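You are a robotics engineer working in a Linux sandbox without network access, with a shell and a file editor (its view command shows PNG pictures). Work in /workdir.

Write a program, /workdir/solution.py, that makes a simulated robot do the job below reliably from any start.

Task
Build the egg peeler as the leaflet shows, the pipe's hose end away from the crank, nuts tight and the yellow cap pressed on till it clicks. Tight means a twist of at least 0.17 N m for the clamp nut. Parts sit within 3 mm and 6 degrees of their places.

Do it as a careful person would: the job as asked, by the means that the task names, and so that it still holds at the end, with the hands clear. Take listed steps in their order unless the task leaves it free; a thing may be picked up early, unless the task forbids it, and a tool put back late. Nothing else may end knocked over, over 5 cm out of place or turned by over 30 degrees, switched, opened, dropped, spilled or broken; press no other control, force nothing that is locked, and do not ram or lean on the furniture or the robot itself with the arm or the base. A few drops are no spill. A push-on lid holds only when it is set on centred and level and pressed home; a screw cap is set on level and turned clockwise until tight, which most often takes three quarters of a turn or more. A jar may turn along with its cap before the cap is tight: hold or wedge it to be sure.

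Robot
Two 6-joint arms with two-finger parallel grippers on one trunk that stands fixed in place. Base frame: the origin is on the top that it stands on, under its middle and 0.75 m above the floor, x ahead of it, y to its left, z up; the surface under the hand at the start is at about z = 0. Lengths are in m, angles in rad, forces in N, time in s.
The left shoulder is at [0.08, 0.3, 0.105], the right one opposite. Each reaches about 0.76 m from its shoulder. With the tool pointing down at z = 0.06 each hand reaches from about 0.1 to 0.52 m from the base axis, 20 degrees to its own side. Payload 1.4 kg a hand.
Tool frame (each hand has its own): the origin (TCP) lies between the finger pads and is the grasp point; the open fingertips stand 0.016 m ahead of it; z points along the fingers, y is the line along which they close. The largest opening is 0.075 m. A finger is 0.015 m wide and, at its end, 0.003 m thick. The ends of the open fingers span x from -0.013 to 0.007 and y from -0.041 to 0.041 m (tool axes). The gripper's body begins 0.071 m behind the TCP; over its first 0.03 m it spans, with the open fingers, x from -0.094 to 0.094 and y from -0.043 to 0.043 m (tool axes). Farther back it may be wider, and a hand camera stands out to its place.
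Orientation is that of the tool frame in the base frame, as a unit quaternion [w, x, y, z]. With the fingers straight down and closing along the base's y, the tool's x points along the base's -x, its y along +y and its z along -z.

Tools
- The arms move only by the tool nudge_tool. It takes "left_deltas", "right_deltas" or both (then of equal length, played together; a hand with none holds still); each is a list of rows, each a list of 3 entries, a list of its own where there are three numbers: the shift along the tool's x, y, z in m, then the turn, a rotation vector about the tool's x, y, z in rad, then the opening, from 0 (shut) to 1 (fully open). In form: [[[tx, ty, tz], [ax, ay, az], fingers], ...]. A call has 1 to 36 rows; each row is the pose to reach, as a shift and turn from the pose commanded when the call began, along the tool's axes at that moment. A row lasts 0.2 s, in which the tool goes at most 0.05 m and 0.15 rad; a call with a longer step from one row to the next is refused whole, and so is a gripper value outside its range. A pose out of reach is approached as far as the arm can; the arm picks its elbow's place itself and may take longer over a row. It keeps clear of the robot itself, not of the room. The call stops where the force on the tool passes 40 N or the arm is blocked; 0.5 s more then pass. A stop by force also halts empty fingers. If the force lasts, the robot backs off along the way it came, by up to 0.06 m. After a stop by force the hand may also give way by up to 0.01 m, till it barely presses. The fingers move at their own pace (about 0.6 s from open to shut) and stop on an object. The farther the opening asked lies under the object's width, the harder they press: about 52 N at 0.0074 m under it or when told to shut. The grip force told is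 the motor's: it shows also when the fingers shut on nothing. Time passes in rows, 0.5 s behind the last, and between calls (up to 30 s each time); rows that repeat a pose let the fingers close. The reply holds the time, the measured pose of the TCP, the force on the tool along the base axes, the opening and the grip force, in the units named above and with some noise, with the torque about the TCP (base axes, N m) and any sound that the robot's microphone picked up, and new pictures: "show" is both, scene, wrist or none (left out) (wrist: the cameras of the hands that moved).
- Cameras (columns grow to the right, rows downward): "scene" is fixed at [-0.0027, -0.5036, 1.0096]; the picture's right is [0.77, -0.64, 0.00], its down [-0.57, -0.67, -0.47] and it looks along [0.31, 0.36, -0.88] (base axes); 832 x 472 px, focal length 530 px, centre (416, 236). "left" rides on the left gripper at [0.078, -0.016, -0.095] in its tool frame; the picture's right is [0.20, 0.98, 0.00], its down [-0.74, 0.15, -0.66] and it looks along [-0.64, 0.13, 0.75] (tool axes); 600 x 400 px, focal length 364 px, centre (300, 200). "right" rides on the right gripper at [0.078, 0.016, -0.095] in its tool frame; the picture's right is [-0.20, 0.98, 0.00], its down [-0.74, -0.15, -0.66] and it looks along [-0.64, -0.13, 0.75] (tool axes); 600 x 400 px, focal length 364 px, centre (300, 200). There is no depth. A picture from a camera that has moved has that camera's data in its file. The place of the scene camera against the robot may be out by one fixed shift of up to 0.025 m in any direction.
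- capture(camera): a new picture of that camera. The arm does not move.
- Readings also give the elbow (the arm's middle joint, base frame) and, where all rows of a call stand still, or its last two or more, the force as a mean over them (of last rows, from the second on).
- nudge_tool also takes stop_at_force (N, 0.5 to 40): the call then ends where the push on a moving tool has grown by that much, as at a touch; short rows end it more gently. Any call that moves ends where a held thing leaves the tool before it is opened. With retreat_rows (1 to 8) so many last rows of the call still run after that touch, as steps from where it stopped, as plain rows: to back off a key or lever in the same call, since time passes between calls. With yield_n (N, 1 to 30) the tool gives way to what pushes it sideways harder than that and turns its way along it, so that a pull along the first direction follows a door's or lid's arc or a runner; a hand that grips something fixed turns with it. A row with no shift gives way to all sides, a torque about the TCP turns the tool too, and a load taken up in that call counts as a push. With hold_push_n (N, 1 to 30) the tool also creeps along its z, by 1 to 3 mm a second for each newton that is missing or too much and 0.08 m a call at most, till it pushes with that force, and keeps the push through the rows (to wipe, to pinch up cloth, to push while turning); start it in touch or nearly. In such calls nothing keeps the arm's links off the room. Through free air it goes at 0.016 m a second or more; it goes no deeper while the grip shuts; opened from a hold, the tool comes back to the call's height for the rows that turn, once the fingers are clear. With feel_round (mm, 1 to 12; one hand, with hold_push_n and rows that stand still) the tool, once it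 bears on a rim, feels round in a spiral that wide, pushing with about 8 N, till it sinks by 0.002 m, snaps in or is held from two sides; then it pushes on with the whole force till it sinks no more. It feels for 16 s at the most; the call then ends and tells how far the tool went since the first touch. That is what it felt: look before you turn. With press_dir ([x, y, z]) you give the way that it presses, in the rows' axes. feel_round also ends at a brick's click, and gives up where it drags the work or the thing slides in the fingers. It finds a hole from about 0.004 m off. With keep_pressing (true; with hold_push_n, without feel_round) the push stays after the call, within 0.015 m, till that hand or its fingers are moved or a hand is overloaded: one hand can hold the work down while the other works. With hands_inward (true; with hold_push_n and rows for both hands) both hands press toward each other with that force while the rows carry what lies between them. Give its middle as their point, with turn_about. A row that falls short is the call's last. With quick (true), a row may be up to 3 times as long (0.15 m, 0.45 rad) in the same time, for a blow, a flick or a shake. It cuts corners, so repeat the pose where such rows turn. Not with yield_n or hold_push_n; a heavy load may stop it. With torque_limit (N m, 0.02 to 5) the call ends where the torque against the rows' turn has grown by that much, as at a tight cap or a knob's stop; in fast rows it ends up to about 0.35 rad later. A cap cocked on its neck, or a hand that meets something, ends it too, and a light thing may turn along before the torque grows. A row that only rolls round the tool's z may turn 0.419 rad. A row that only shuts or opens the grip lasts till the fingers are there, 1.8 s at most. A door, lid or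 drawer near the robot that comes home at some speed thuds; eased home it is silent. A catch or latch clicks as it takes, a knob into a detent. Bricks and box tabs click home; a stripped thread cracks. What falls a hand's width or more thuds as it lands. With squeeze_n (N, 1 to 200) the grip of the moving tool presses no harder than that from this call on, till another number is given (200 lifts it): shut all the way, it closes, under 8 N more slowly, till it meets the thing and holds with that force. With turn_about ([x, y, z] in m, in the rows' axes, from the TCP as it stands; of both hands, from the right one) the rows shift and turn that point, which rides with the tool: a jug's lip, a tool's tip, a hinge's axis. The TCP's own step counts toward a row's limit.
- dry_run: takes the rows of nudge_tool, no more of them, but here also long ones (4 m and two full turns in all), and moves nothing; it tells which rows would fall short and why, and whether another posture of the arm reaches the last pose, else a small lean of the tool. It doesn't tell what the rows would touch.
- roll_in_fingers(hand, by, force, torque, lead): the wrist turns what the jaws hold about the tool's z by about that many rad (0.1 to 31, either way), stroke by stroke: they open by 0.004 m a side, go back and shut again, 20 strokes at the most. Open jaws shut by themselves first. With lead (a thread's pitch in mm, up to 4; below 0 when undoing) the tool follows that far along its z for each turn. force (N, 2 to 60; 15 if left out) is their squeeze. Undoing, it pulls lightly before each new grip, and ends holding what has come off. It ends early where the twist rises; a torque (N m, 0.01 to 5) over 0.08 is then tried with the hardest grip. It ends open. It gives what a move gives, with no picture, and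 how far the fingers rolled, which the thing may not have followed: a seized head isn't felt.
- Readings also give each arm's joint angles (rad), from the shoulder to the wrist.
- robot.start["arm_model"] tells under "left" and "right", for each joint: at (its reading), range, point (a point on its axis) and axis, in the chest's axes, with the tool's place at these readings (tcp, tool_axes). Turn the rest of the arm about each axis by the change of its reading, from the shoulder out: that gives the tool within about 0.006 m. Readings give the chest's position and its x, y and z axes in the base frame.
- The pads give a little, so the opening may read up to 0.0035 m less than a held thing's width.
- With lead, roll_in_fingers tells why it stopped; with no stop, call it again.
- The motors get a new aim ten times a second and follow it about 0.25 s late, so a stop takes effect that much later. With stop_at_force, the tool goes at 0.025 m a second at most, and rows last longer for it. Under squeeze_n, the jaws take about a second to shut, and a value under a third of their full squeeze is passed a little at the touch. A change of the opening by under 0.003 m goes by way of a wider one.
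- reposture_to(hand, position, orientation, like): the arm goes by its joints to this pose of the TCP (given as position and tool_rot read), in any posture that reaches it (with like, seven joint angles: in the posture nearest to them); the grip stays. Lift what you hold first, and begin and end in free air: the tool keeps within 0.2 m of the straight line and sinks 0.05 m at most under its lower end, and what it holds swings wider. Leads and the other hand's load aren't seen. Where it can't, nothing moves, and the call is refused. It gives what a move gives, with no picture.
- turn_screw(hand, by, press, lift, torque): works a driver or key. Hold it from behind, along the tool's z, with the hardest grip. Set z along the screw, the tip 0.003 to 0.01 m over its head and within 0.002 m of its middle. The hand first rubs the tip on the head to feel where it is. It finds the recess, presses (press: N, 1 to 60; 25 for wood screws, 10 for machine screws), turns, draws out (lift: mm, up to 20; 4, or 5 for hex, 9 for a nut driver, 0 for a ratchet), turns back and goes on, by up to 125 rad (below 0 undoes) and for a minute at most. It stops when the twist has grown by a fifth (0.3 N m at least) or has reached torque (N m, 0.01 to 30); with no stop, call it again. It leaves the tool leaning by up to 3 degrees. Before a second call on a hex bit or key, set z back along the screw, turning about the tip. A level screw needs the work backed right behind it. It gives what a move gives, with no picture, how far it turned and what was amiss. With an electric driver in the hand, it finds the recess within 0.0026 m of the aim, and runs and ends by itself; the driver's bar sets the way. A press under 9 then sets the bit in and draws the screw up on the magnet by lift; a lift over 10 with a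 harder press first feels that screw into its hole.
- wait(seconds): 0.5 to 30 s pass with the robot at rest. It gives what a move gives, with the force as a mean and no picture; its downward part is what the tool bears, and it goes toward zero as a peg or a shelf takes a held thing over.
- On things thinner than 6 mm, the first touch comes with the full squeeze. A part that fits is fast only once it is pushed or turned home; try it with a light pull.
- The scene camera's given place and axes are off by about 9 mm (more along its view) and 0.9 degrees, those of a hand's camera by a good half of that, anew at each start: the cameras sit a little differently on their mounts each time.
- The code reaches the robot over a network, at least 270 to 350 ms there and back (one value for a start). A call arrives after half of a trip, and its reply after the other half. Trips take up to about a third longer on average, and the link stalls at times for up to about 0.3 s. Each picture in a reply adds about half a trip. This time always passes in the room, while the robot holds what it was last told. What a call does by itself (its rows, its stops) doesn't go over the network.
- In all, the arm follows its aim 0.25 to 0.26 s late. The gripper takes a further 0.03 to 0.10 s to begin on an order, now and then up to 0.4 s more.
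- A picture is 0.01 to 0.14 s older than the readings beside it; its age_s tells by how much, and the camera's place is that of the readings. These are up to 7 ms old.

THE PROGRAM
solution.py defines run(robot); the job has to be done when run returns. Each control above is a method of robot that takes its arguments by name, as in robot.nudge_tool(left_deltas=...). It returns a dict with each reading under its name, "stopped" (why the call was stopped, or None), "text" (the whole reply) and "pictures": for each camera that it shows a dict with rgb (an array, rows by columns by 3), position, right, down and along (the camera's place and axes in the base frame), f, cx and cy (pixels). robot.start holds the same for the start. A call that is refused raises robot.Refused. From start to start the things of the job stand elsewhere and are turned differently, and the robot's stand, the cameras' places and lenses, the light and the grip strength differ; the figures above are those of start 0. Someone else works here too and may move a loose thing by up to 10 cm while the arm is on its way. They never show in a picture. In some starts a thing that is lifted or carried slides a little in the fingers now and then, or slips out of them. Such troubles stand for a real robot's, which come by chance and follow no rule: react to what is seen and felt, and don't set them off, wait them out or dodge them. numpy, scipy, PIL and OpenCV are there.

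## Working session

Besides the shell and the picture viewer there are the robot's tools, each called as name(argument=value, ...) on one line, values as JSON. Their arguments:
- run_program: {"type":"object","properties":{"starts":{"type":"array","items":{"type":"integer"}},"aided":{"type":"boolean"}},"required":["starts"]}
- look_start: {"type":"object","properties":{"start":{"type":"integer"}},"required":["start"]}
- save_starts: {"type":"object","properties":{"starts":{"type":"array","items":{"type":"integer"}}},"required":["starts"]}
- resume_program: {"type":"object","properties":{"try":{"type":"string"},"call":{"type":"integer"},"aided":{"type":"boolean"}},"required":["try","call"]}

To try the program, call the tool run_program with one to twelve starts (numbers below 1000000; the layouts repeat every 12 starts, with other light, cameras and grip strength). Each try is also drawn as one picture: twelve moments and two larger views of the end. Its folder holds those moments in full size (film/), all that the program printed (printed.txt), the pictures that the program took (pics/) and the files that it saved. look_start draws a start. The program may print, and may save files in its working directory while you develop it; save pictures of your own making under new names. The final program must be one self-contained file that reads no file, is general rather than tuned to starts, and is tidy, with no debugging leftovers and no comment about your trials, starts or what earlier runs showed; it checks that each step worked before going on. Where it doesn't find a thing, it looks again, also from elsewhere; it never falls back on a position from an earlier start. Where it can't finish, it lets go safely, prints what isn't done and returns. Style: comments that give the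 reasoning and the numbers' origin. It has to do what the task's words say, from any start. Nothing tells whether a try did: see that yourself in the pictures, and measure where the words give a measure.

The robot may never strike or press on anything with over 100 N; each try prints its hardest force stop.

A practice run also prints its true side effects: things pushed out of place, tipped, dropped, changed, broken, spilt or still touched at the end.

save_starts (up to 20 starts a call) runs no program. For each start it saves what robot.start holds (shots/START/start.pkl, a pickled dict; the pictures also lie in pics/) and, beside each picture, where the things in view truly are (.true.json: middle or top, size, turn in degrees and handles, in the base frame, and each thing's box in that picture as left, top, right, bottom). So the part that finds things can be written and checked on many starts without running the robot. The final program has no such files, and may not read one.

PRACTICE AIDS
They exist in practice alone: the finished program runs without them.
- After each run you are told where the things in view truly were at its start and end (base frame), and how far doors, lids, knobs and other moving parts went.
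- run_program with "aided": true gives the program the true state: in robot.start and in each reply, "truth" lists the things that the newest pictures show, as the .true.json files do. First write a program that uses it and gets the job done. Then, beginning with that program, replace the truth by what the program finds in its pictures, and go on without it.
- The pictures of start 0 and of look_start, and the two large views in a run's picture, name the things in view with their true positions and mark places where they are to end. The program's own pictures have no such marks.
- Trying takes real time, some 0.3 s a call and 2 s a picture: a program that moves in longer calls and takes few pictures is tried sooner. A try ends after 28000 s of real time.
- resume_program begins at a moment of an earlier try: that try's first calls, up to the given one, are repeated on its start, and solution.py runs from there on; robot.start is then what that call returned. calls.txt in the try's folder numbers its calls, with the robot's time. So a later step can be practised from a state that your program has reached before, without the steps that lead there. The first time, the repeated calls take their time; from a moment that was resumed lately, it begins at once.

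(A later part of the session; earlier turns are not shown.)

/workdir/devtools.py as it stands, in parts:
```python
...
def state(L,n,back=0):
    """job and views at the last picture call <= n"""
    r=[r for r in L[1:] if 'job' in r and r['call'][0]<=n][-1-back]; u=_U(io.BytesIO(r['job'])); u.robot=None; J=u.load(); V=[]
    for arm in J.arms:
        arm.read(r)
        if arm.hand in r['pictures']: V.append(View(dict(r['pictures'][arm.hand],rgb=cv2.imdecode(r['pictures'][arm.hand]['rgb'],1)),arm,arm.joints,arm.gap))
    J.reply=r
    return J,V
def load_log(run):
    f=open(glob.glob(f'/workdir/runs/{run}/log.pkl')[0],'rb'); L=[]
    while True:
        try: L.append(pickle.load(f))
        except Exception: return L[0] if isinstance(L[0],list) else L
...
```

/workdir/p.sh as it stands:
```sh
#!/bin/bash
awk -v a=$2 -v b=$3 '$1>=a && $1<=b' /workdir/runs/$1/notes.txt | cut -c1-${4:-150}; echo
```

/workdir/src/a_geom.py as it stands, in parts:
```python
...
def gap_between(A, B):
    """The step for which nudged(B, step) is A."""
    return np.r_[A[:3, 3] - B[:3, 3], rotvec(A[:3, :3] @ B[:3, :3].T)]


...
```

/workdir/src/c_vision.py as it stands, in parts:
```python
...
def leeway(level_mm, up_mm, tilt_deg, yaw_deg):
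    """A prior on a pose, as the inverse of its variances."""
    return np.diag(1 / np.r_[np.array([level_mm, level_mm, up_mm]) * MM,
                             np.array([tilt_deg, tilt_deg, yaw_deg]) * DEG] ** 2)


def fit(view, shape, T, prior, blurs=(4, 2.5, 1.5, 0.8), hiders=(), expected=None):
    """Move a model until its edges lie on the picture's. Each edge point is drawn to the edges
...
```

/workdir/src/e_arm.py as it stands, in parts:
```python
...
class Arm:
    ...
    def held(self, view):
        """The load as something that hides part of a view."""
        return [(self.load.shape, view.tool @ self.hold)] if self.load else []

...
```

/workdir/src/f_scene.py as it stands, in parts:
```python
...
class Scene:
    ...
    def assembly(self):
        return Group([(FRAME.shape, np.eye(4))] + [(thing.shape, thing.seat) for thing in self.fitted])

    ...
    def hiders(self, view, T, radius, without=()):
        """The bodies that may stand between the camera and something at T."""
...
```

View /workdir/v/a.png

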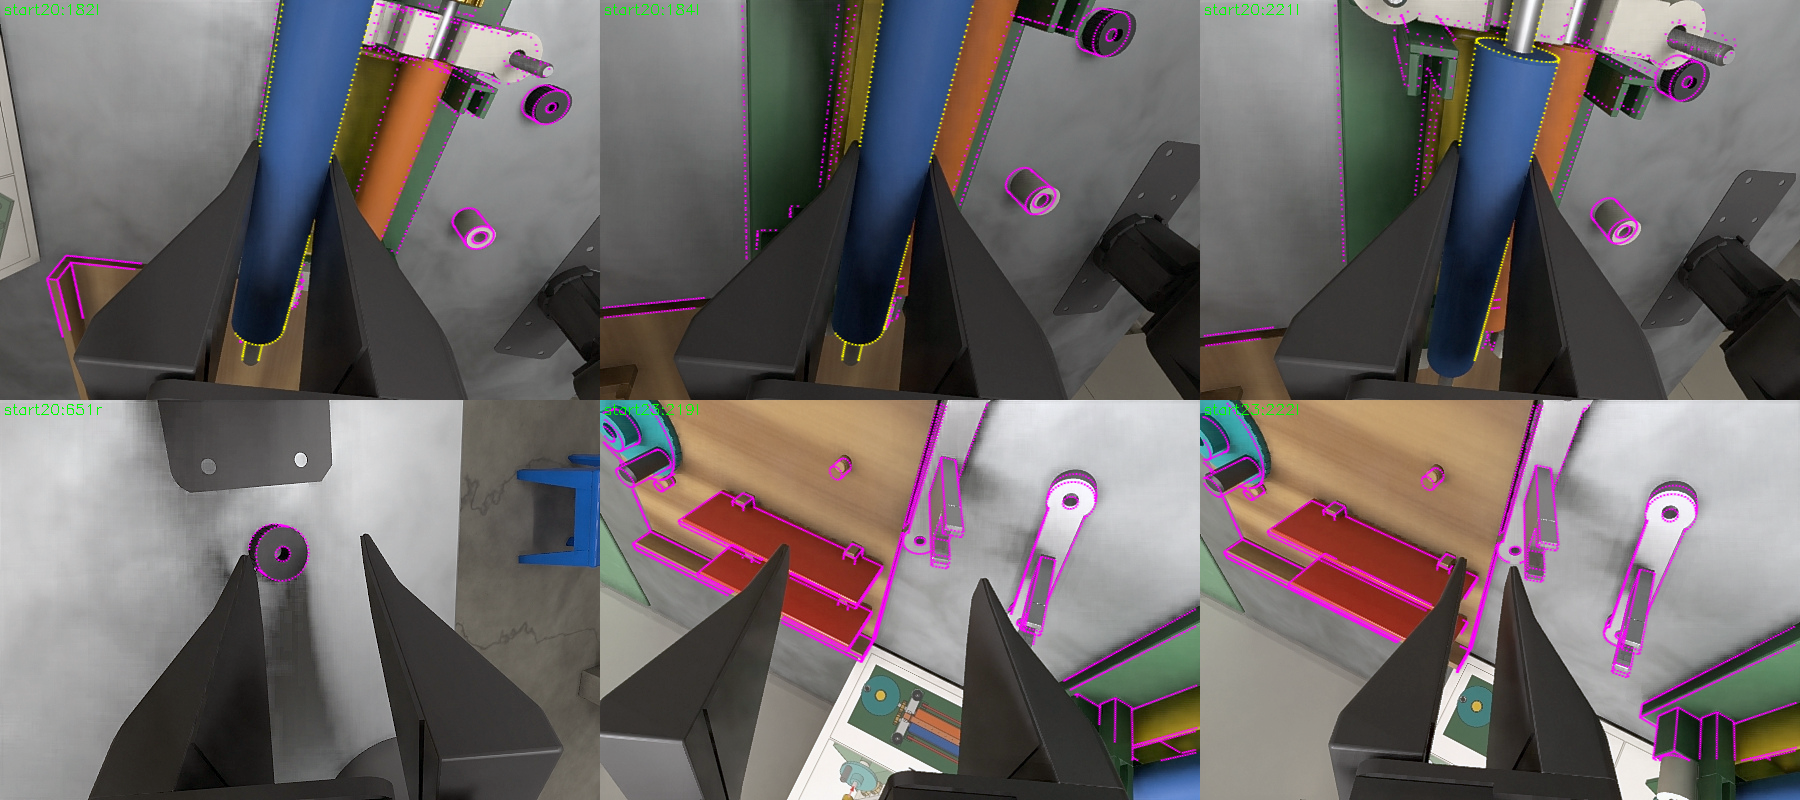

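```bash
cd /workdir && cat > t96.py <<'E'
from devtools import *
L=load_log('033_start20')
for n in (182,184,219,221):
    J,V=state(L,n); v=V[0]; sc=J.scene; fr=sc.frame
    hid=sc.hiders(v,fr.pose,FRAME.radius,[fr]+sc.fitted)+v.arm.held(v)
    for pr in ((0.4,0.4,0.12,0.12),(0.8,0.8,0.2,0.2),(1.5,1,0.3,0.4),(4,3,0.6,1)):
        m=fit(v,sc.assembly(),fr.pose,leeway(*pr),(5,3,1.5,0.8),hid); print(n,pr,'%.2f %.2f'%(m.score,m.share),gap_between(m.pose,fr.pose)*U)
E
python t96.py; sed -n '/^def fit/,/^class Overhead/p' src/c_vision.py; cat t74.py; ./p.sh 033_start20 222 275 | cut -c1-150
```

```text
182 (0.4, 0.4, 0.12, 0.12) 0.46 0.32 [-0.65 -0.35  0.25  0.02 -0.07 -0.02]
182 (0.8, 0.8, 0.2, 0.2) 0.62 0.31 [-0.67 -1.45  0.91 -0.   -0.11 -0.23]
182 (1.5, 1, 0.3, 0.4) 0.65 0.32 [-0.63 -1.71  1.17 -0.1  -0.07 -0.4 ]
182 (4, 3, 0.6, 1) 0.68 0.31 [-0.51 -1.86  1.58 -0.21  0.01 -0.46]
184 (0.4, 0.4, 0.12, 0.12) 0.23 0.16 [-0.8  -0.    0.67  0.02 -0.    0.03]
184 (0.8, 0.8, 0.2, 0.2) 0.55 0.16 [-1.58  0.18  0.1  -0.03  0.08  0.15]
184 (1.5, 1, 0.3, 0.4) 0.63 0.15 [-1.74  1.68  0.03 -0.2   0.19  0.12]
184 (4, 3, 0.6, 1) 0.63 0.16 [-3.12  2.26 -1.83  0.38  0.4  -0.37]
219 (0.4, 0.4, 0.12, 0.12) 0.11 0.29 [-0.27 -0.02  0.01  0.   -0.03 -0.01]
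219 (0.8, 0.8, 0.2, 0.2) 0.56 0.28 [-1.83 -1.18  0.01  0.11 -0.04  0.03]
219 (1.5, 1, 0.3, 0.4) 0.61 0.29 [-1.87 -2.18  0.06 -0.02  0.02 -0.01]
219 (4, 3, 0.6, 1) 0.60 0.28 [-1.95 -2.5   0.02 -0.3   0.15 -0.08]
221 (0.4, 0.4, 0.12, 0.12) 0.33 0.29 [-0.93  0.16  0.19 -0.01 -0.01  0.06]
221 (0.8, 0.8, 0.2, 0.2) 0.51 0.29 [-1.09  1.26  0.7  -0.12  0.13  0.2 ]
221 (1.5, 1, 0.3, 0.4) 0.50 0.30 [-1.18  1.83  0.72 -0.06  0.25  0.16]
221 (4, 3, 0.6, 1) 0.55 0.29 [-1.27  2.12  0.73  0.07  0.33  0.11]
def fit(view, shape, T, prior, blurs=(4, 2.5, 1.5, 0.8), hiders=(), expected=None):
    """Move a model until its edges lie on the picture's. Each edge point is drawn to the edges
    within about `blur` pixels; narrowing that step by step sheds the wrong ones."""
    expected = T if expected is None else expected
    for blur in blurs:
        edges, share = view.edges_of(shape, T, hiders)
        if len(edges) < 10:
            return Match(T, 0.0, 0.0, np.zeros((6, 6)))
        X = apply(T, edges[:, :3])
        start = view.pixels(X)
        normal, length = view.normals(X, edges[:, 3:] @ T[:3, :3].T)
        offsets, clearness = view.crossings(start, normal, np.ceil(2.5 * blur + 1))
        for _ in range(4):
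            X = apply(T, edges[:, :3])
            moved = ((view.pixels(X) - start) * normal).sum(1)
            pull = clearness * np.exp(-0.5 * ((offsets - moved[:, None]) / blur) ** 2)
            total = pull.sum(1) + 1e-9
            error = (pull * offsets).sum(1) / total - moved
            weight = total / (total + 0.15) * length * pull.max(1) / (2 * blur) ** 2
            local = view.local(X)
            slope = np.c_[normal, -(normal * local[:, :2]).sum(1) / local[:, 2]]
            slope = slope * view.focal / local[:, 2:] @ view.pose[:3, :3].T
            J = np.c_[slope, np.cross(X - T[:3, 3], slope)]
            certainty = (J * weight[:, None]).T @ J
            T = nudged(T, np.linalg.solve(certainty + prior,
                                          J.T @ (weight * error) + prior @ gap_between(expected, T)))
    return Match(T, (pull.max(1) * length).sum() / length.sum(), share, certainty)


def slid(view, shape, T, reach, hiders=()):
    """T, shifted across the line of sight by up to `reach` to where most of its edges find one."""
    edges, _ = view.edges_of(shape, T, hiders, 400)
    if len(edges) < 10:
        return T
    X = apply(T, edges[:, :3])
    uv, depth = view.pixels(X), view.local(X)[:, 2].mean()
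    normal, length = view.normals(X, edges[:, 3:] @ T[:3, :3].T)
    n = int(np.ceil(reach * view.focal / depth))
    low = np.maximum(uv.min(0).astype(int) - n - 4, 0)
    window = np.s_[low[1]:int(uv[:, 1].max()) + n + 5, low[0]:int(uv[:, 0].max()) + n + 5]
    maps = np.pad(edge_maps(view.gx[window], view.gy[window], 3), ((0, 0), (n, n), (n, n)),
                  constant_values=0.2)
    total = np.zeros((2 * n + 1, 2 * n + 1))
    for (u, v), k, weight in zip(np.round(uv - low).astype(int), direction_bin(normal), length):
        total += weight * maps[k, v:v + 2 * n + 1, u:u + 2 * n + 1]
    row, column = np.unravel_index(total.argmax(), total.shape)
    return shift(*view.pose[:3, :2] @ np.array([column - n, row - n]) * depth / view.focal) @ T


def measure_mount(view):
    """Where the camera sits on the gripper, from the outline of the open fingers."""
    outline = FingerOutline(view.gap)
    X = apply(view.tool, outline.edges[:, :3])
    inside = view.frames(X)
    X = X[inside]
    normal, _ = view.normals(X, outline.edges[inside, 3:] @ view.tool[:3, :3].T)
    maps = edge_maps(view.gx, view.gy, 3)
    shifts = np.array(list(itertools.product(np.arange(-18, 18.1, 1.5), repeat=3))) * MM
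    uv = np.round(view.pixels(X[::2] + shifts[:, None])).astype(int)
    uv = np.clip(uv, 0, [view.width - 1, view.height - 1])
    best = shifts[maps[direction_bin(normal[::2]), uv[..., 1], uv[..., 0]].mean(1).argmax()]
    view.fingers = []
    match = fit(view, outline, shift(*best) @ view.tool, leeway(5, 5, 0.3, 0.3), (3, 2, 1, 0.8))
    return inv(match.pose) @ view.pose, match.score


# ---------------------------------------------------------------- searching a picture

AREA_LOW, AREA_HIGH = np.array([-0.08, -0.8]), np.array([0.8, 0.8])  # all that the arms can reach
SEARCH_HEIGHT = 0.012
TILE = 32


class Overhead:
from devtools import *
L=load_log('029_start4'); J,V=state(L,497); sc=J.scene
for a in J.arms: a.setbacks=[]
nut=sc.loose(NUT)[0]; st=[s for s in STAGES[5] if s not in J.done][0]; print(nut.place)
for k in range(8):
    t0=time.time(); c=J.plan(nut,st); print(k,c.cost,c.approach.cost,(nut.pose@c.grasp)[:3,2],c.grasp[:3,3]*1000,round(time.time()-t0,1)); nut.pose=nut.pose@turn(EZ,6.5*DEG)
sp=sc.loose(SPACER)[0]; c=J.plan(sp,STAGES[7][0]); print(c.cost)
227 578   seek frame 0.69 1.00 [-0.3 3.0 0.0 0.2 -0.1 0.3]
228 580   load 0.87 0.41 [-0.0 -0.0 -0.0 -0.0 -0.2 0.0] [0.0 0.0 0.0]
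231 591   load 0.88 0.41 [-0.0 0.0 0.1 -0.0 0.2 0.0] [0.0 0.0 0.0]
233 594   load 0.85 0.41 [-0.0 0.0 0.1 0.0 0.0 -0.0] [0.0 0.0 0.0]
237 600 SET idle roller [403.1 484.7 24.0] [1.2 0.6 3.3 0.2 -0.3 0.3] 
245 619  study idle roller ['l', 'l'] 0.59 [-0.0 1.8 9.9 -1.9 -0.2 1.0] [317, 448]
247 628  see idle roller left 0.83 0.61 [1.5 0.1 -6.6 -0.0 -0.0 -0.4] [0.1 -1.5 -0.0]
252 647  study idle roller ['l', 'l'] 0.53 [-0.8 0.2 1.1 -0.2 -0.0 0.1] [305, 312]
254 652  see idle roller left 0.89 0.62 [0.6 0.0 -2.5 -0.0 -0.0 -0.2] [0.0 -0.4 0.0]
254 652 PICK idle roller left 3.64 [404.3 486.9 22.9] [4.1 -5.6 9.7] [1.9 -1.6 -9.7] False
258 658  see idle roller left 0.89 0.63 [-0.1 -0.0 0.4 -0.0 -0.0 0.0] [-0.0 0.0 -0.0]
262 664  gap 23.40 24.00 off [0.6 0.2 0.9 -0.0 -0.2 0.0]
265 672   load 0.96 0.40 [0.2 0.1 -0.9 -0.0 1.0 0.2] [0.2 0.0 0.0]
267 676   frame 0.51 0.53 [-1.2 -1.9 -0.2 0.3 0.1 -0.1]
269 682   load 0.96 0.40 [-0.0 -0.0 0.0 0.0 -0.0 -0.0] [0.2 0.0 0.0]
269 682   frame 0.49 0.16 [-0.1 -0.1 0.5 -0.0 0.1 -0.0]
270 683   off [0.5 -0.1 0.7 0.1 0.0 -0.1]
273 688  down [1.4 -0.0 0.6 0.1 0.0 0.0] [-1.0 -0.3 -1.0] 
274 689   load 0.95 0.37 [0.0 0.0 -0.2 -0.0 0.0 0.0] [0.5 0.0 0.1]
```

```bash
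cd /workdir; wc -l src/*.py; cat edit.py; cat src/h_motion.py
```

```text
   249 src/a_geom.py
   170 src/b_models.py
   362 src/c_vision.py
    71 src/d_kin.py
   169 src/e_arm.py
   279 src/f_scene.py
   180 src/g_reach.py
   205 src/h_motion.py
   288 src/i_survey.py
   344 src/j_hands.py
   292 src/k_fit.py
   118 src/l_job.py
  2727 total
def _p(f): return '/workdir/src/'+f if '/' not in f else '/workdir/'+f
def sub(f,a,b):
    f=_p(f)
    s=open(f).read(); assert s.count(a)==1,(f,a,s.count(a)); open(f,'w').write(s.replace(a,b))
def between(f,a,b,new):
    f=_p(f); s=open(f).read(); i=s.index(a); j=s.index(b,i) if b else len(s); open(f,'w').write(s[:i]+new+s[j:])


# ---------------------------------------------------------------- moving the arms

class Trouble(Exception):
    """A step did not work out; the job looks again and decides what to do about it."""


class Missing(Trouble):
    """A thing is not where it was thought to be."""

    def __init__(self, thing):
        super().__init__(f"the {thing.kind.name} is not where it was")
        self.thing = thing


class Awkward(Trouble):
    """No grasp has been found that gets a thing to its seat."""

    def __init__(self, thing):
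        super().__init__(f"no hand can take the {thing.kind.name}")
        self.thing = thing


ROW_SHIFT, ROW_TURN, MOST_ROWS = 0.047, 0.142, 36  # just inside the limits of nudge_tool
LIFTED = np.array([0, -0.25, 1.55, 1.35, 0, 0])  # a posture with the hand high over everything


def strides(tools):
    """The lengths of the steps along a path of poses, in rows at full speed."""
    moved = np.linalg.norm(np.diff(tools[..., :3, 3], axis=-2), axis=-1)
    cosine = ((tools[..., 1:, :3, :3] * tools[..., :-1, :3, :3]).sum((-1, -2)) - 1) / 2
    return np.maximum(moved / ROW_SHIFT, np.arccos(np.clip(cosine, -1, 1)) / ROW_TURN)


def through(postures, n):
    """A path with n steps from each posture (along the second last axis) to the next."""
    legs = np.linspace(postures[..., :-1, :], postures[..., 1:, :], n, endpoint=False, axis=-2)
    return np.concatenate([legs.reshape(*postures.shape[:-2], -1, 6), postures[..., -1:, :]], axis=-2)


def straight(A, B, n=12):
    step = gap_between(B, A)
    return np.array([nudged(A, s * step) for s in np.linspace(0, 1, n + 1)])


def paced(hand, path, pace, rows=None):
    """Rows along a path of postures that start and end gently and peak at `pace` of full speed."""
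    if not np.isfinite(path).all():
        raise Trouble("a pose is out of reach")
    along = np.r_[0, np.cumsum(strides(tool_pose(hand, path)) + 1e-9)]
    rows = rows or int(1.45 * along[-1] / pace) + 2
    speed = np.r_[np.sin(np.pi * (np.arange(rows) + 0.5) / rows) ** 0.75, 0]  # a last row to come to rest
    at = along[-1] * np.cumsum(speed) / speed.sum()
    return tool_pose(hand, np.transpose([np.interp(at, along, angles) for angles in path.T]))


def ways_up(q):
    """Postures over q, from q itself to ones that clear everything. An arm that points far
    inward may also have to swing forward, as drawing it back brings the hand to the mast."""
    high = LIFTED + q * [1, 0, 0, 0, 0, 1]
    ways = [(0, 0, 0), (0, 0.1, 0), (0, 0.22, 0), (0, 0.4, 0), (0.2, 0.08, 0), (0.5, 0.1, 0), (1, 0, 0)]
    ways += [(0, 0.15, 0.15), (0, 0.25, 0.4), (0, 0.45, 0.3)] * bool(abs(q[0]) > 1)
    return np.array([q + share * (high - q) - [ahead * np.sign(q[0]), back, 0, 0, 0, 0] for share, back, ahead in ways])


def deltas(rows):
    """The arguments that tell the robot to take each arm through its poses."""
    return {arm.hand + "_deltas": [[T[:3, 3].tolist(), rotvec(T[:3, :3]).tolist(), arm.opening]
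                                   for T in inv(arm.order) @ arm.orders(poses)] for arm, poses in rows.items()}


class Rig:
    """The robot's controls. Poses handed to it are true poses; see Arm."""

    def __init__(self, robot):
        self.robot = robot
        self.arms = [Arm(hand, robot.start) for hand in HANDS]
        self.stopped = ""  # why the last move was cut short
        self.heard = ""  # the sounds since this was last emptied

    def nudge(self, **arguments):
        try:
            reply = self.robot.nudge_tool(**arguments)
        except self.robot.Refused as refusal:
            raise Trouble(f"a move was refused: {refusal}") from None
        for arm in self.arms:
            arm.read(reply)
        self.pictures = reply.get("pictures")
        self.heard += reply.get("heard") or ""
        return reply

    def play(self, rows, show="none", **options):
        """Run rows, given per arm as poses in the motors' terms; tell whether all went through."""
        length = max(len(poses) for poses in rows.values())
        for first in range(0, length, MOST_ROWS):
            part = {arm: poses[np.minimum(np.arange(first, min(first + MOST_ROWS, length)), len(poses) - 1)]
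                    for arm, poses in rows.items()}
            reply = self.nudge(show=show, **deltas(part), **options)
            short = [arm for arm in rows if any(key.startswith(arm.hand + " hand out of reach") for key in reply)]
            self.stopped = reply["stopped"] or "out of reach" * bool(short)
            for arm, poses in part.items():
                arm.aim, arm.order = poses[-1], arm.orders(poses[-1])
                if reply["stopped"] or arm in short:  # then the robot aims at about where it is
                    arm.aim, arm.order, arm.unsure = arm.reading, arm.reading, True
            if self.stopped:
                return False
        return True

    def can_reach(self, arm, q):
        """Whether the robot would let the arm go on to this posture; it has limits of its own."""
        path = tool_pose(arm.hand, np.linspace(joint_angles(arm.hand, arm.aim), q, 7)[1:])
        return "fall short" not in self.robot.dry_run(**deltas({arm: path}))["text"]

    def renew_aim(self, arm):
        """Make the robot's aim the one that is counted with here. Only for free air, and for
        postures from which the robot has no cause to change to another."""
        x, y, z, w = Rotation.from_matrix(arm.order[:3, :3]).as_quat().tolist()
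        try:
            arm.read(self.robot.reposture_to(hand=arm.hand, position=arm.order[:3, 3].tolist(),
                                             orientation=[w, x, y, z], like=arm.motors))
        except self.robot.Refused:
            return
        arm.unsure = False

    def led(self, arm, tools, keep):
        """Postures for a path that begins at the tool, and ends with a share of the lead that the
        aim has over it. What friction adds to that lead is chance, the rest of it lasts."""
        path = arm.joints_for(tools)
        if joint_room(path[1:]).min() < -0.02:
            arm.setbacks.append(tools[-1])
            raise Trouble("a pose is out of reach")
        return path + np.linspace(1, keep, len(path))[:, None] * (joint_angles(arm.hand, arm.aim) - path[0])

    def glide(self, arm, T, pace=0.3, keep=0.5, **options):
        return self.play({arm: paced(arm.hand, self.led(arm, straight(arm.tool, T), keep), pace)}, **options)

    def aim_at(self, arm, q, pace):
        arm.unsure = True
        return self.play({arm: paced(arm.hand, np.array([joint_angles(arm.hand, arm.aim), q]), pace)})

    def push(self, arm, T, force, place=None):
        """With the tool held up at T, the load is to push with that force at its middle or at a place."""
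        q, point = arm.joints_for(T), arm.hold[:3, 3] if place is None else apply(inv(T), place)
        return self.aim_at(arm, q + arm.lead(q, force, point), 0.18)

    def relax(self, arm):
        """Bring the aim back to the hand, so that it presses on nothing."""
        self.aim_at(arm, arm.joints, 0.3)

    def settle(self, arm, T, within):
        """Reach T closely: the joints' friction leaves each move about a millimetre off."""
        for _ in range(4):
            off = gap_between(T, arm.tool)
            if np.linalg.norm(off[:3]) < within and np.linalg.norm(off[3:]) < 12 * within:
                return
            if not self.glide(arm, T) or np.linalg.norm(arm.force) > 12:
                break
        if np.linalg.norm(gap_between(T, arm.tool)[:3]) > 3.5 * MM:
            note("   settle", gap_between(T, arm.tool) * U, arm.joints * 10, arm.force, arm.torque * 10, self.stopped[:90])
            arm.setbacks.append(T)
            raise Trouble("the hand does not get where it should")

    def route(self, arm, goal, relief):
        """The cheapest of some ways through the air, by its length and by how close it passes."""
        start = joint_angles(arm.hand, arm.aim)
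        paths = through(np.array([[start, a, b, goal] for a in ways_up(start) for b in ways_up(goal)]), 12)
        paths = paths[joint_room(paths[:, 2:-2]).min(1) > min(0.01, joint_room(start), joint_room(goal)) - 1e-6]
        tools = arm.true_tool(paths)
        steps = strides(tools)
        load = arm.load_points()
        near, wide = (clearance(relief, tools, arm.gap, widen, load) for widen in (1, 9))
        allowed = np.minimum(near[:, [0, -1]].min(1, keepdims=True), 0) - 1.5 * MM
        # A load may slide down on the way, and small things may lie where none is known.
        low = np.minimum(wide - 0.015 * bool(arm.load), tools[..., 2, 3] - 0.06)
        risk = np.clip(0.025 - low, 0, 0.04) + 2 * np.maximum(crowding(arm.hand, paths), 0)
        cost = (steps * (1 + 150 * (risk[:, 1:] + risk[:, :-1]))).sum(1) + 1e4 * (near < allowed).any(1)
        if cost.min() >= 1e4:
            arm.setbacks.append(arm.true_tool(goal))
            raise Trouble("there is no clear way")
        return paths[cost.argmin()]

    def travel(self, goals):
        """Move arms through the air; each has a goal posture and a relief to keep clear of."""
        rows = {arm: paced(arm.hand, self.route(arm, *goal), 0.75 if arm.load else 0.95)
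                for arm, goal in goals.items()}
        if not self.play(rows):
            for arm, (q, _) in goals.items():
                arm.setbacks.append(arm.true_tool(q))
            raise Trouble("a move was cut short: " + self.stopped)
        for arm, (q, _) in goals.items():
            lag = np.linalg.norm((arm.aim - arm.reading)[:3, 3])
            if (arm.unsure or lag > 2.5 * MM) and arm.ease(q) > 0.05:
                self.renew_aim(arm)

    def grip(self, arm, gap):
        arm.opening = float(np.clip(gap / FULL_GAP, 0, 1))
        self.play({arm: arm.aim[None]})

    def looks(self, arms):
        self.play({arm: arm.aim[None] for arm in arms}, show="wrist")
        return [View(self.pictures[arm.hand], arm, arm.joints, arm.gap) for arm in arms]

    def look(self, arm):
        return self.looks([arm])[0]
```

```bash
cd /workdir; cat src/g_reach.py
```

```text
# ---------------------------------------------------------------- room for the gripper

FULL_GAP = 0.075
PAD_MIDDLE = 2 * MM  # near their tips, the middle of the pads lies so far along the tool's -x


def points_along(lines, step):
    """Points at most `step` apart on lines that are given by their corners, all in mm."""
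    legs = [np.array(leg, float) for line in lines for leg in zip(line, line[1:])]
    points = np.vstack([np.linspace(a, b, int(np.linalg.norm(a - b) / step) + 2) for a, b in legs])
    return np.unique(points, axis=0) * MM


TIP_POINTS = points_along([[FINGER_TIP[k] for k in line] for line in ((4, 0, 1, 5), (6, 2, 3, 7))], 3.5)
# Toward its root a finger flares out along -x in a hollow curve, and thickens to 20 mm.
ROOT_POINTS = points_along([[(-30, 0, -12), (-52, 2, -33), (-72, 3, -44), (-93, 4, -53)],
                            [(-30, 7.4, -12), (-52, 15, -33), (-72, 20, -44), (-93, 24, -53)],
                            [(-58, 10, -36), (-93, 14, -53)], [(-12, 7.4, -12), (-38, 26, -66)],
                            [(6.2, 0, -12), (6.4, 0, -66)], [(6.2, 7.4, -12), (6.4, 30, -66)]], 7)
# The plate that the fingers run on, the wrist behind it, and the camera's box on its bracket for either hand.
BODY_POINTS = np.vstack(
    [MM * np.array([*itertools.product(np.linspace(-92, 4, 7), np.linspace(-42, 42, 6), [-70]),
                    *itertools.product((-84, -44, -10), (-32, 32), (-110, -150, -195)),
                    *itertools.product((10, 28, 46, 64), (-8, 8), [-112])])]
    + [apply(camera_mount(hand), MM * np.array([*itertools.product((-12, 12), (-12, 0, 12), (-4, -28))]))
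       for hand in HANDS])


def placed(tools, points):
    tools = np.float32(tools)
    return np.float32(points) @ np.swapaxes(tools[..., :3, :3], -1, -2) + tools[..., None, :3, 3]


def clearance(relief, tools, gap, widen, load=None):
    """How high the gripper and its load are over all that stands within `widen` mm of them.
    Where its points are sparser, the relief is widened further to close the gaps."""
    found = [relief.clearance(placed(tools, BODY_POINTS), widen + 8)]
    for side in BOTH:
        finger = tools.copy()
        finger[..., :3, 3] += tools[..., :3, 1] * side * np.asarray(gap)[..., None] / 2
        found += [relief.clearance(placed(finger, TIP_POINTS * [1, side, 1]), widen),
                  relief.clearance(placed(finger, ROOT_POINTS * [1, side, 1]), widen + 2)]
    if load is not None:
        found.append(relief.clearance(placed(tools, load), widen + 2))
    return np.min(found, axis=0)


def arm_clearance(relief, hand, q):
    """The same for the wrist's joints and the lower half of the forearm, taken as 5 cm thick all round."""
    _, elbow, pitch, wrist = np.moveaxis(skeleton(hand, q), -2, 0)
    return relief.clearance(np.stack([wrist, pitch, 0.6 * pitch + 0.4 * elbow], -2), 50) - 0.05


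def from_rod(X, a, b):
    """The distances of points [..., n, 3] from the line between a and b [..., 3]."""
    X, along = X - np.asarray(a)[..., None, :], np.subtract(b, a)[..., None, :]
    share = np.clip((X * along).sum(-1) / (along ** 2).sum(-1), 0, 1)
    return np.linalg.norm(X - share[..., None] * along, axis=-1)


# The robot keeps its hands off itself by a coarse model of its own. Balls on the left hand (place
# and radius) and rods for the foot plate, the mast and its base (ends and radius), fitted to where
# its dry runs begin to refuse poses, agree with that within 8 mm.
HAND_BALLS = MM * np.array([(x, y * side, z, radius) for side in BOTH for x, y, z, radius
                            in ((-4, 37, 0, 0), (-6, 48, -59, 7), (-65, 35, -64, 20))]
                           + [(81, -19, -111, 7), (-42, 0, -141, 19)])
FIXED_RODS = MM * np.array([(60, 229, 33, 60, 371, 33, 56), (0, 0, -50, 0, 0, 49, 60), (0, 0, 0, 0, 0, 900, 25)])


def crowding(hand, q):
    """How much nearer than is comfortable (m) the arm is to the robot's other parts and to itself."""
    shoulder, elbow, pitch, wrist = np.moveaxis(skeleton(hand, q), -2, 0)
    X = placed(tool_pose(hand, q), HAND_BALLS[:, :3] * [1, SIDE[hand], 1])
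    mirrored = np.stack([X[..., 0], np.abs(X[..., 1]), X[..., 2]], -1)
    gaps = [from_rod(mirrored, rod[:3], rod[3:6]) - rod[6] for rod in FIXED_RODS] + [from_rod(X, shoulder, elbow) - 0.055]
    forearm = np.linalg.norm(np.linspace(elbow, pitch, 7)[..., :2], axis=-1).min(0)
    return np.max([(HAND_BALLS[:, 3] + 4 * MM - np.min(gaps, axis=0)).max(-1), 0.075 - forearm,
                   0.095 - np.linalg.norm(wrist[..., :2], axis=-1)], axis=0)


# ---------------------------------------------------------------- grasps

# A pinch is a line through a part on which the pads can close: a point of it (mm), its
# direction, the part's width there, a cost for being off centre or less firm, and how much
# wider than the part the fingers come.
Pinch = namedtuple("Pinch", "centre axis width cost spare")


def pinches(axis, width, centres, cost=0.0, spare=9):
    first = np.array(centres[0])
    return [Pinch(c, axis, width, cost + 0.025 * np.linalg.norm(c - first), spare) for c in centres]


PINCHES = {
    PAN: pinches(EY, 54, [(x, 0, 5) for x in (0, -14, 14, -28, 28)]),
    BLOCK: pinches(EX, 17.9, [(0, y, z) for y in (0, -6, 6) for z in (4, -4)])
    + pinches(EX, 17.9, [(0, y, 4) for y in (-27, 27)], 1.5) + pinches(EY, 16.6, [(0, 0, 5)], 1.2, 5),
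    DRIVE: pinches(EY, 24, [(x, 0, 0) for x in (8, -6, 22, -20, 36)]),
    IDLER: pinches(EY, 24, [(x, 0, 0) for x in (4, -10, 18, -24, 32)]),
    CLAMP: pinches(EX, 7.7, [(0, 0, z) for z in (4, 11, 19)])
    + pinches(EY, 22.6, [(0, 0, z) for z in (4, 16, 26)], 2) + pinches(EZ, 8.3, [(0, 24, -16)], 3)
    + pinches(EX, 17.8, [(0, 30, -13)], 2.5),
    NUT: pinches(EY, 22.8, [(0, 0, 0)]) + pinches(EZ, 14, [(0, 0, 0)], 2),
    GUARD: pinches(EY, 3.8, [(x, 0, 10) for x in (0, -14, 14, -28, 28)])
    + pinches(EZ, 41.6, [(x, 0, 0) for x in (0, 20, 40)], 1),
    SPACER: pinches(EY, 22, [(0, 0, z) for z in (3, 0, 7)]),
    WHEEL: pinches(EY, 23.8, [(0, 0, z) for z in (5, 7, 9)]) + pinches(EZ, 8, [(-30, 0, -6)], 3),
    CAP: pinches(EY, 19.8, [(0, 0, 1)]),
    PIPE: pinches(EY, 12, [(x, 0, 0) for x in (-12, 2, -26, 16, -40)]),
}


class Grasps:
    """All ways to hold a kind of part: tool poses in its frame, as [grasp, symmetry]. The same
    grasp may be taken under one symmetry and given up under another."""

    TILTS = np.arange(0, 360, 10) * DEG

    def __init__(self, kind):
        found = []
        for pinch in PINCHES[kind]:
            for spin, side in itertools.product(self._spins(kind), BOTH):
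                y = side * pinch.axis
                x = across(y)[0]
                fan = spin @ pose(np.c_[x, y, np.cross(x, y)], np.array(pinch.centre) * MM) @ turns(1, self.TILTS)
                for back, cost in ((4, 0), (8, 0.25), (11, 0.8)):  # the tips reach 16 mm less that past the pinch
                    found += [(T, pinch.width * MM, pinch.spare * MM, pinch.cost + cost)
                              for T in fan @ shift(PAD_MIDDLE, 0, -back * MM) if self._fits(kind, T, pinch)]
        tools, self.width, self.spare, self.cost = map(np.array, zip(*found))
        angles = np.arange(0, 360, 15) * DEG
        spins = [np.eye(4)] if kind.spin is None else turns(int(kind.spin.argmax()), angles)
        twins = kind.twins[:1] if kind is NUT else kind.twins  # its thread only takes one way up
        self.symmetries = np.array([spin @ twin for twin in twins for spin in spins])
        self.tools = self.symmetries @ tools[:, None]

    @staticmethod
    def _spins(kind):
        """The wheel's hub is round, but its handle makes each way of closing on it another grasp."""
        return turns(2, np.arange(0, 180, 15) * DEG) if kind is WHEEL else [np.eye(4)]

    @staticmethod
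    def _fits(kind, T, pinch):
        """Whether the gripper misses the part; its fingers have to pass the wheel's handle widely."""
        strays = [(x, y, 0) for x in BOTH for y in (0, 3, 6)] if kind is WHEEL else [(0, 0, 0)]
        offsets = (np.array(strays)[:, None] * [2, 1, 0] + EY * (pinch.width + pinch.spare) / 2) * MM
        finger = np.vstack(np.vstack([TIP_POINTS, ROOT_POINTS[::2]]) + offsets)
        points = np.vstack([finger, finger * [1, -1, 1], BODY_POINTS])
        return kind.shape.depth(apply(T, points)).max() < -1.2 * MM


GRASPS = {kind: Grasps(kind) for kind in PARTS}


def grasp_costs(arm, T, tools, gaps, relief, rise, lenient=False):
    """What it costs this arm to have its tool at T @ tools [grasp, symmetry], opened by gaps
    [grasp]; infinite where the hand has no room, or can't also be `rise` higher. Plans pay
    dearly for using up their margins; with a part in the fingers already, even less will do."""
    least_room, least_clearance = (0.005, -2.5 * MM) if lenient else (0.025, -1 * MM)
    cost = np.full(tools.shape[:2], np.inf)
    up = T[2, :3] @ tools[..., :3, :3]
    index = np.argwhere((up[..., 2] < 0.1 * lenient - 0.55) & (np.abs(up[..., 1]) < 0.55))
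    tools = T @ tools[tuple(index.T)]
    room = np.full(len(tools), np.inf)
    for raised in (shift(z=rise), np.eye(4)):
        q = arm.joints_for(raised @ tools)
        room = np.minimum(np.minimum(room, ease(q)), ease(joint_angles(arm.hand, raised @ tools)) + 0.02)
        index, tools, room, q = (a[room > least_room] for a in (index, tools, room, q))
    gap = gaps[index[:, 0]]
    free = clearance(relief, tools, gap, 0)
    index, tools, room, q, gap, free = (a[free > least_clearance] for a in (index, tools, room, q, gap, free))
    tight = sum(clearance(relief, tools, gap, widen) < above * MM for widen, above in ((2, 2), (5, 3.5)))
    margins = 0.7 * tight + 2.5 * (free < 1.2 * MM) + 2.5 * (free < 0) + 3 * (room < 0.05)
    crowded = np.maximum(crowding(arm.hand, q) + 0.008, 0)
    margins += 2 * (crowding(arm.hand, arm.joints_for(shift(z=0.025) @ tools)) > -4 * MM)  # on the way down
    cost[tuple(index.T)] = (margins + 10 * np.maximum(0.2 - room, 0) + 2 * (1 + tools[:, 2, 2])
                            + 6 * tools[:, 2, 1] ** 2 + np.where(crowded < 0.024, 250 * crowded, np.inf)
                            + 100 * np.clip(-arm_clearance(relief, arm.hand, q), 0, 0.03) + arm.reluctance(tools))
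    return cost
```

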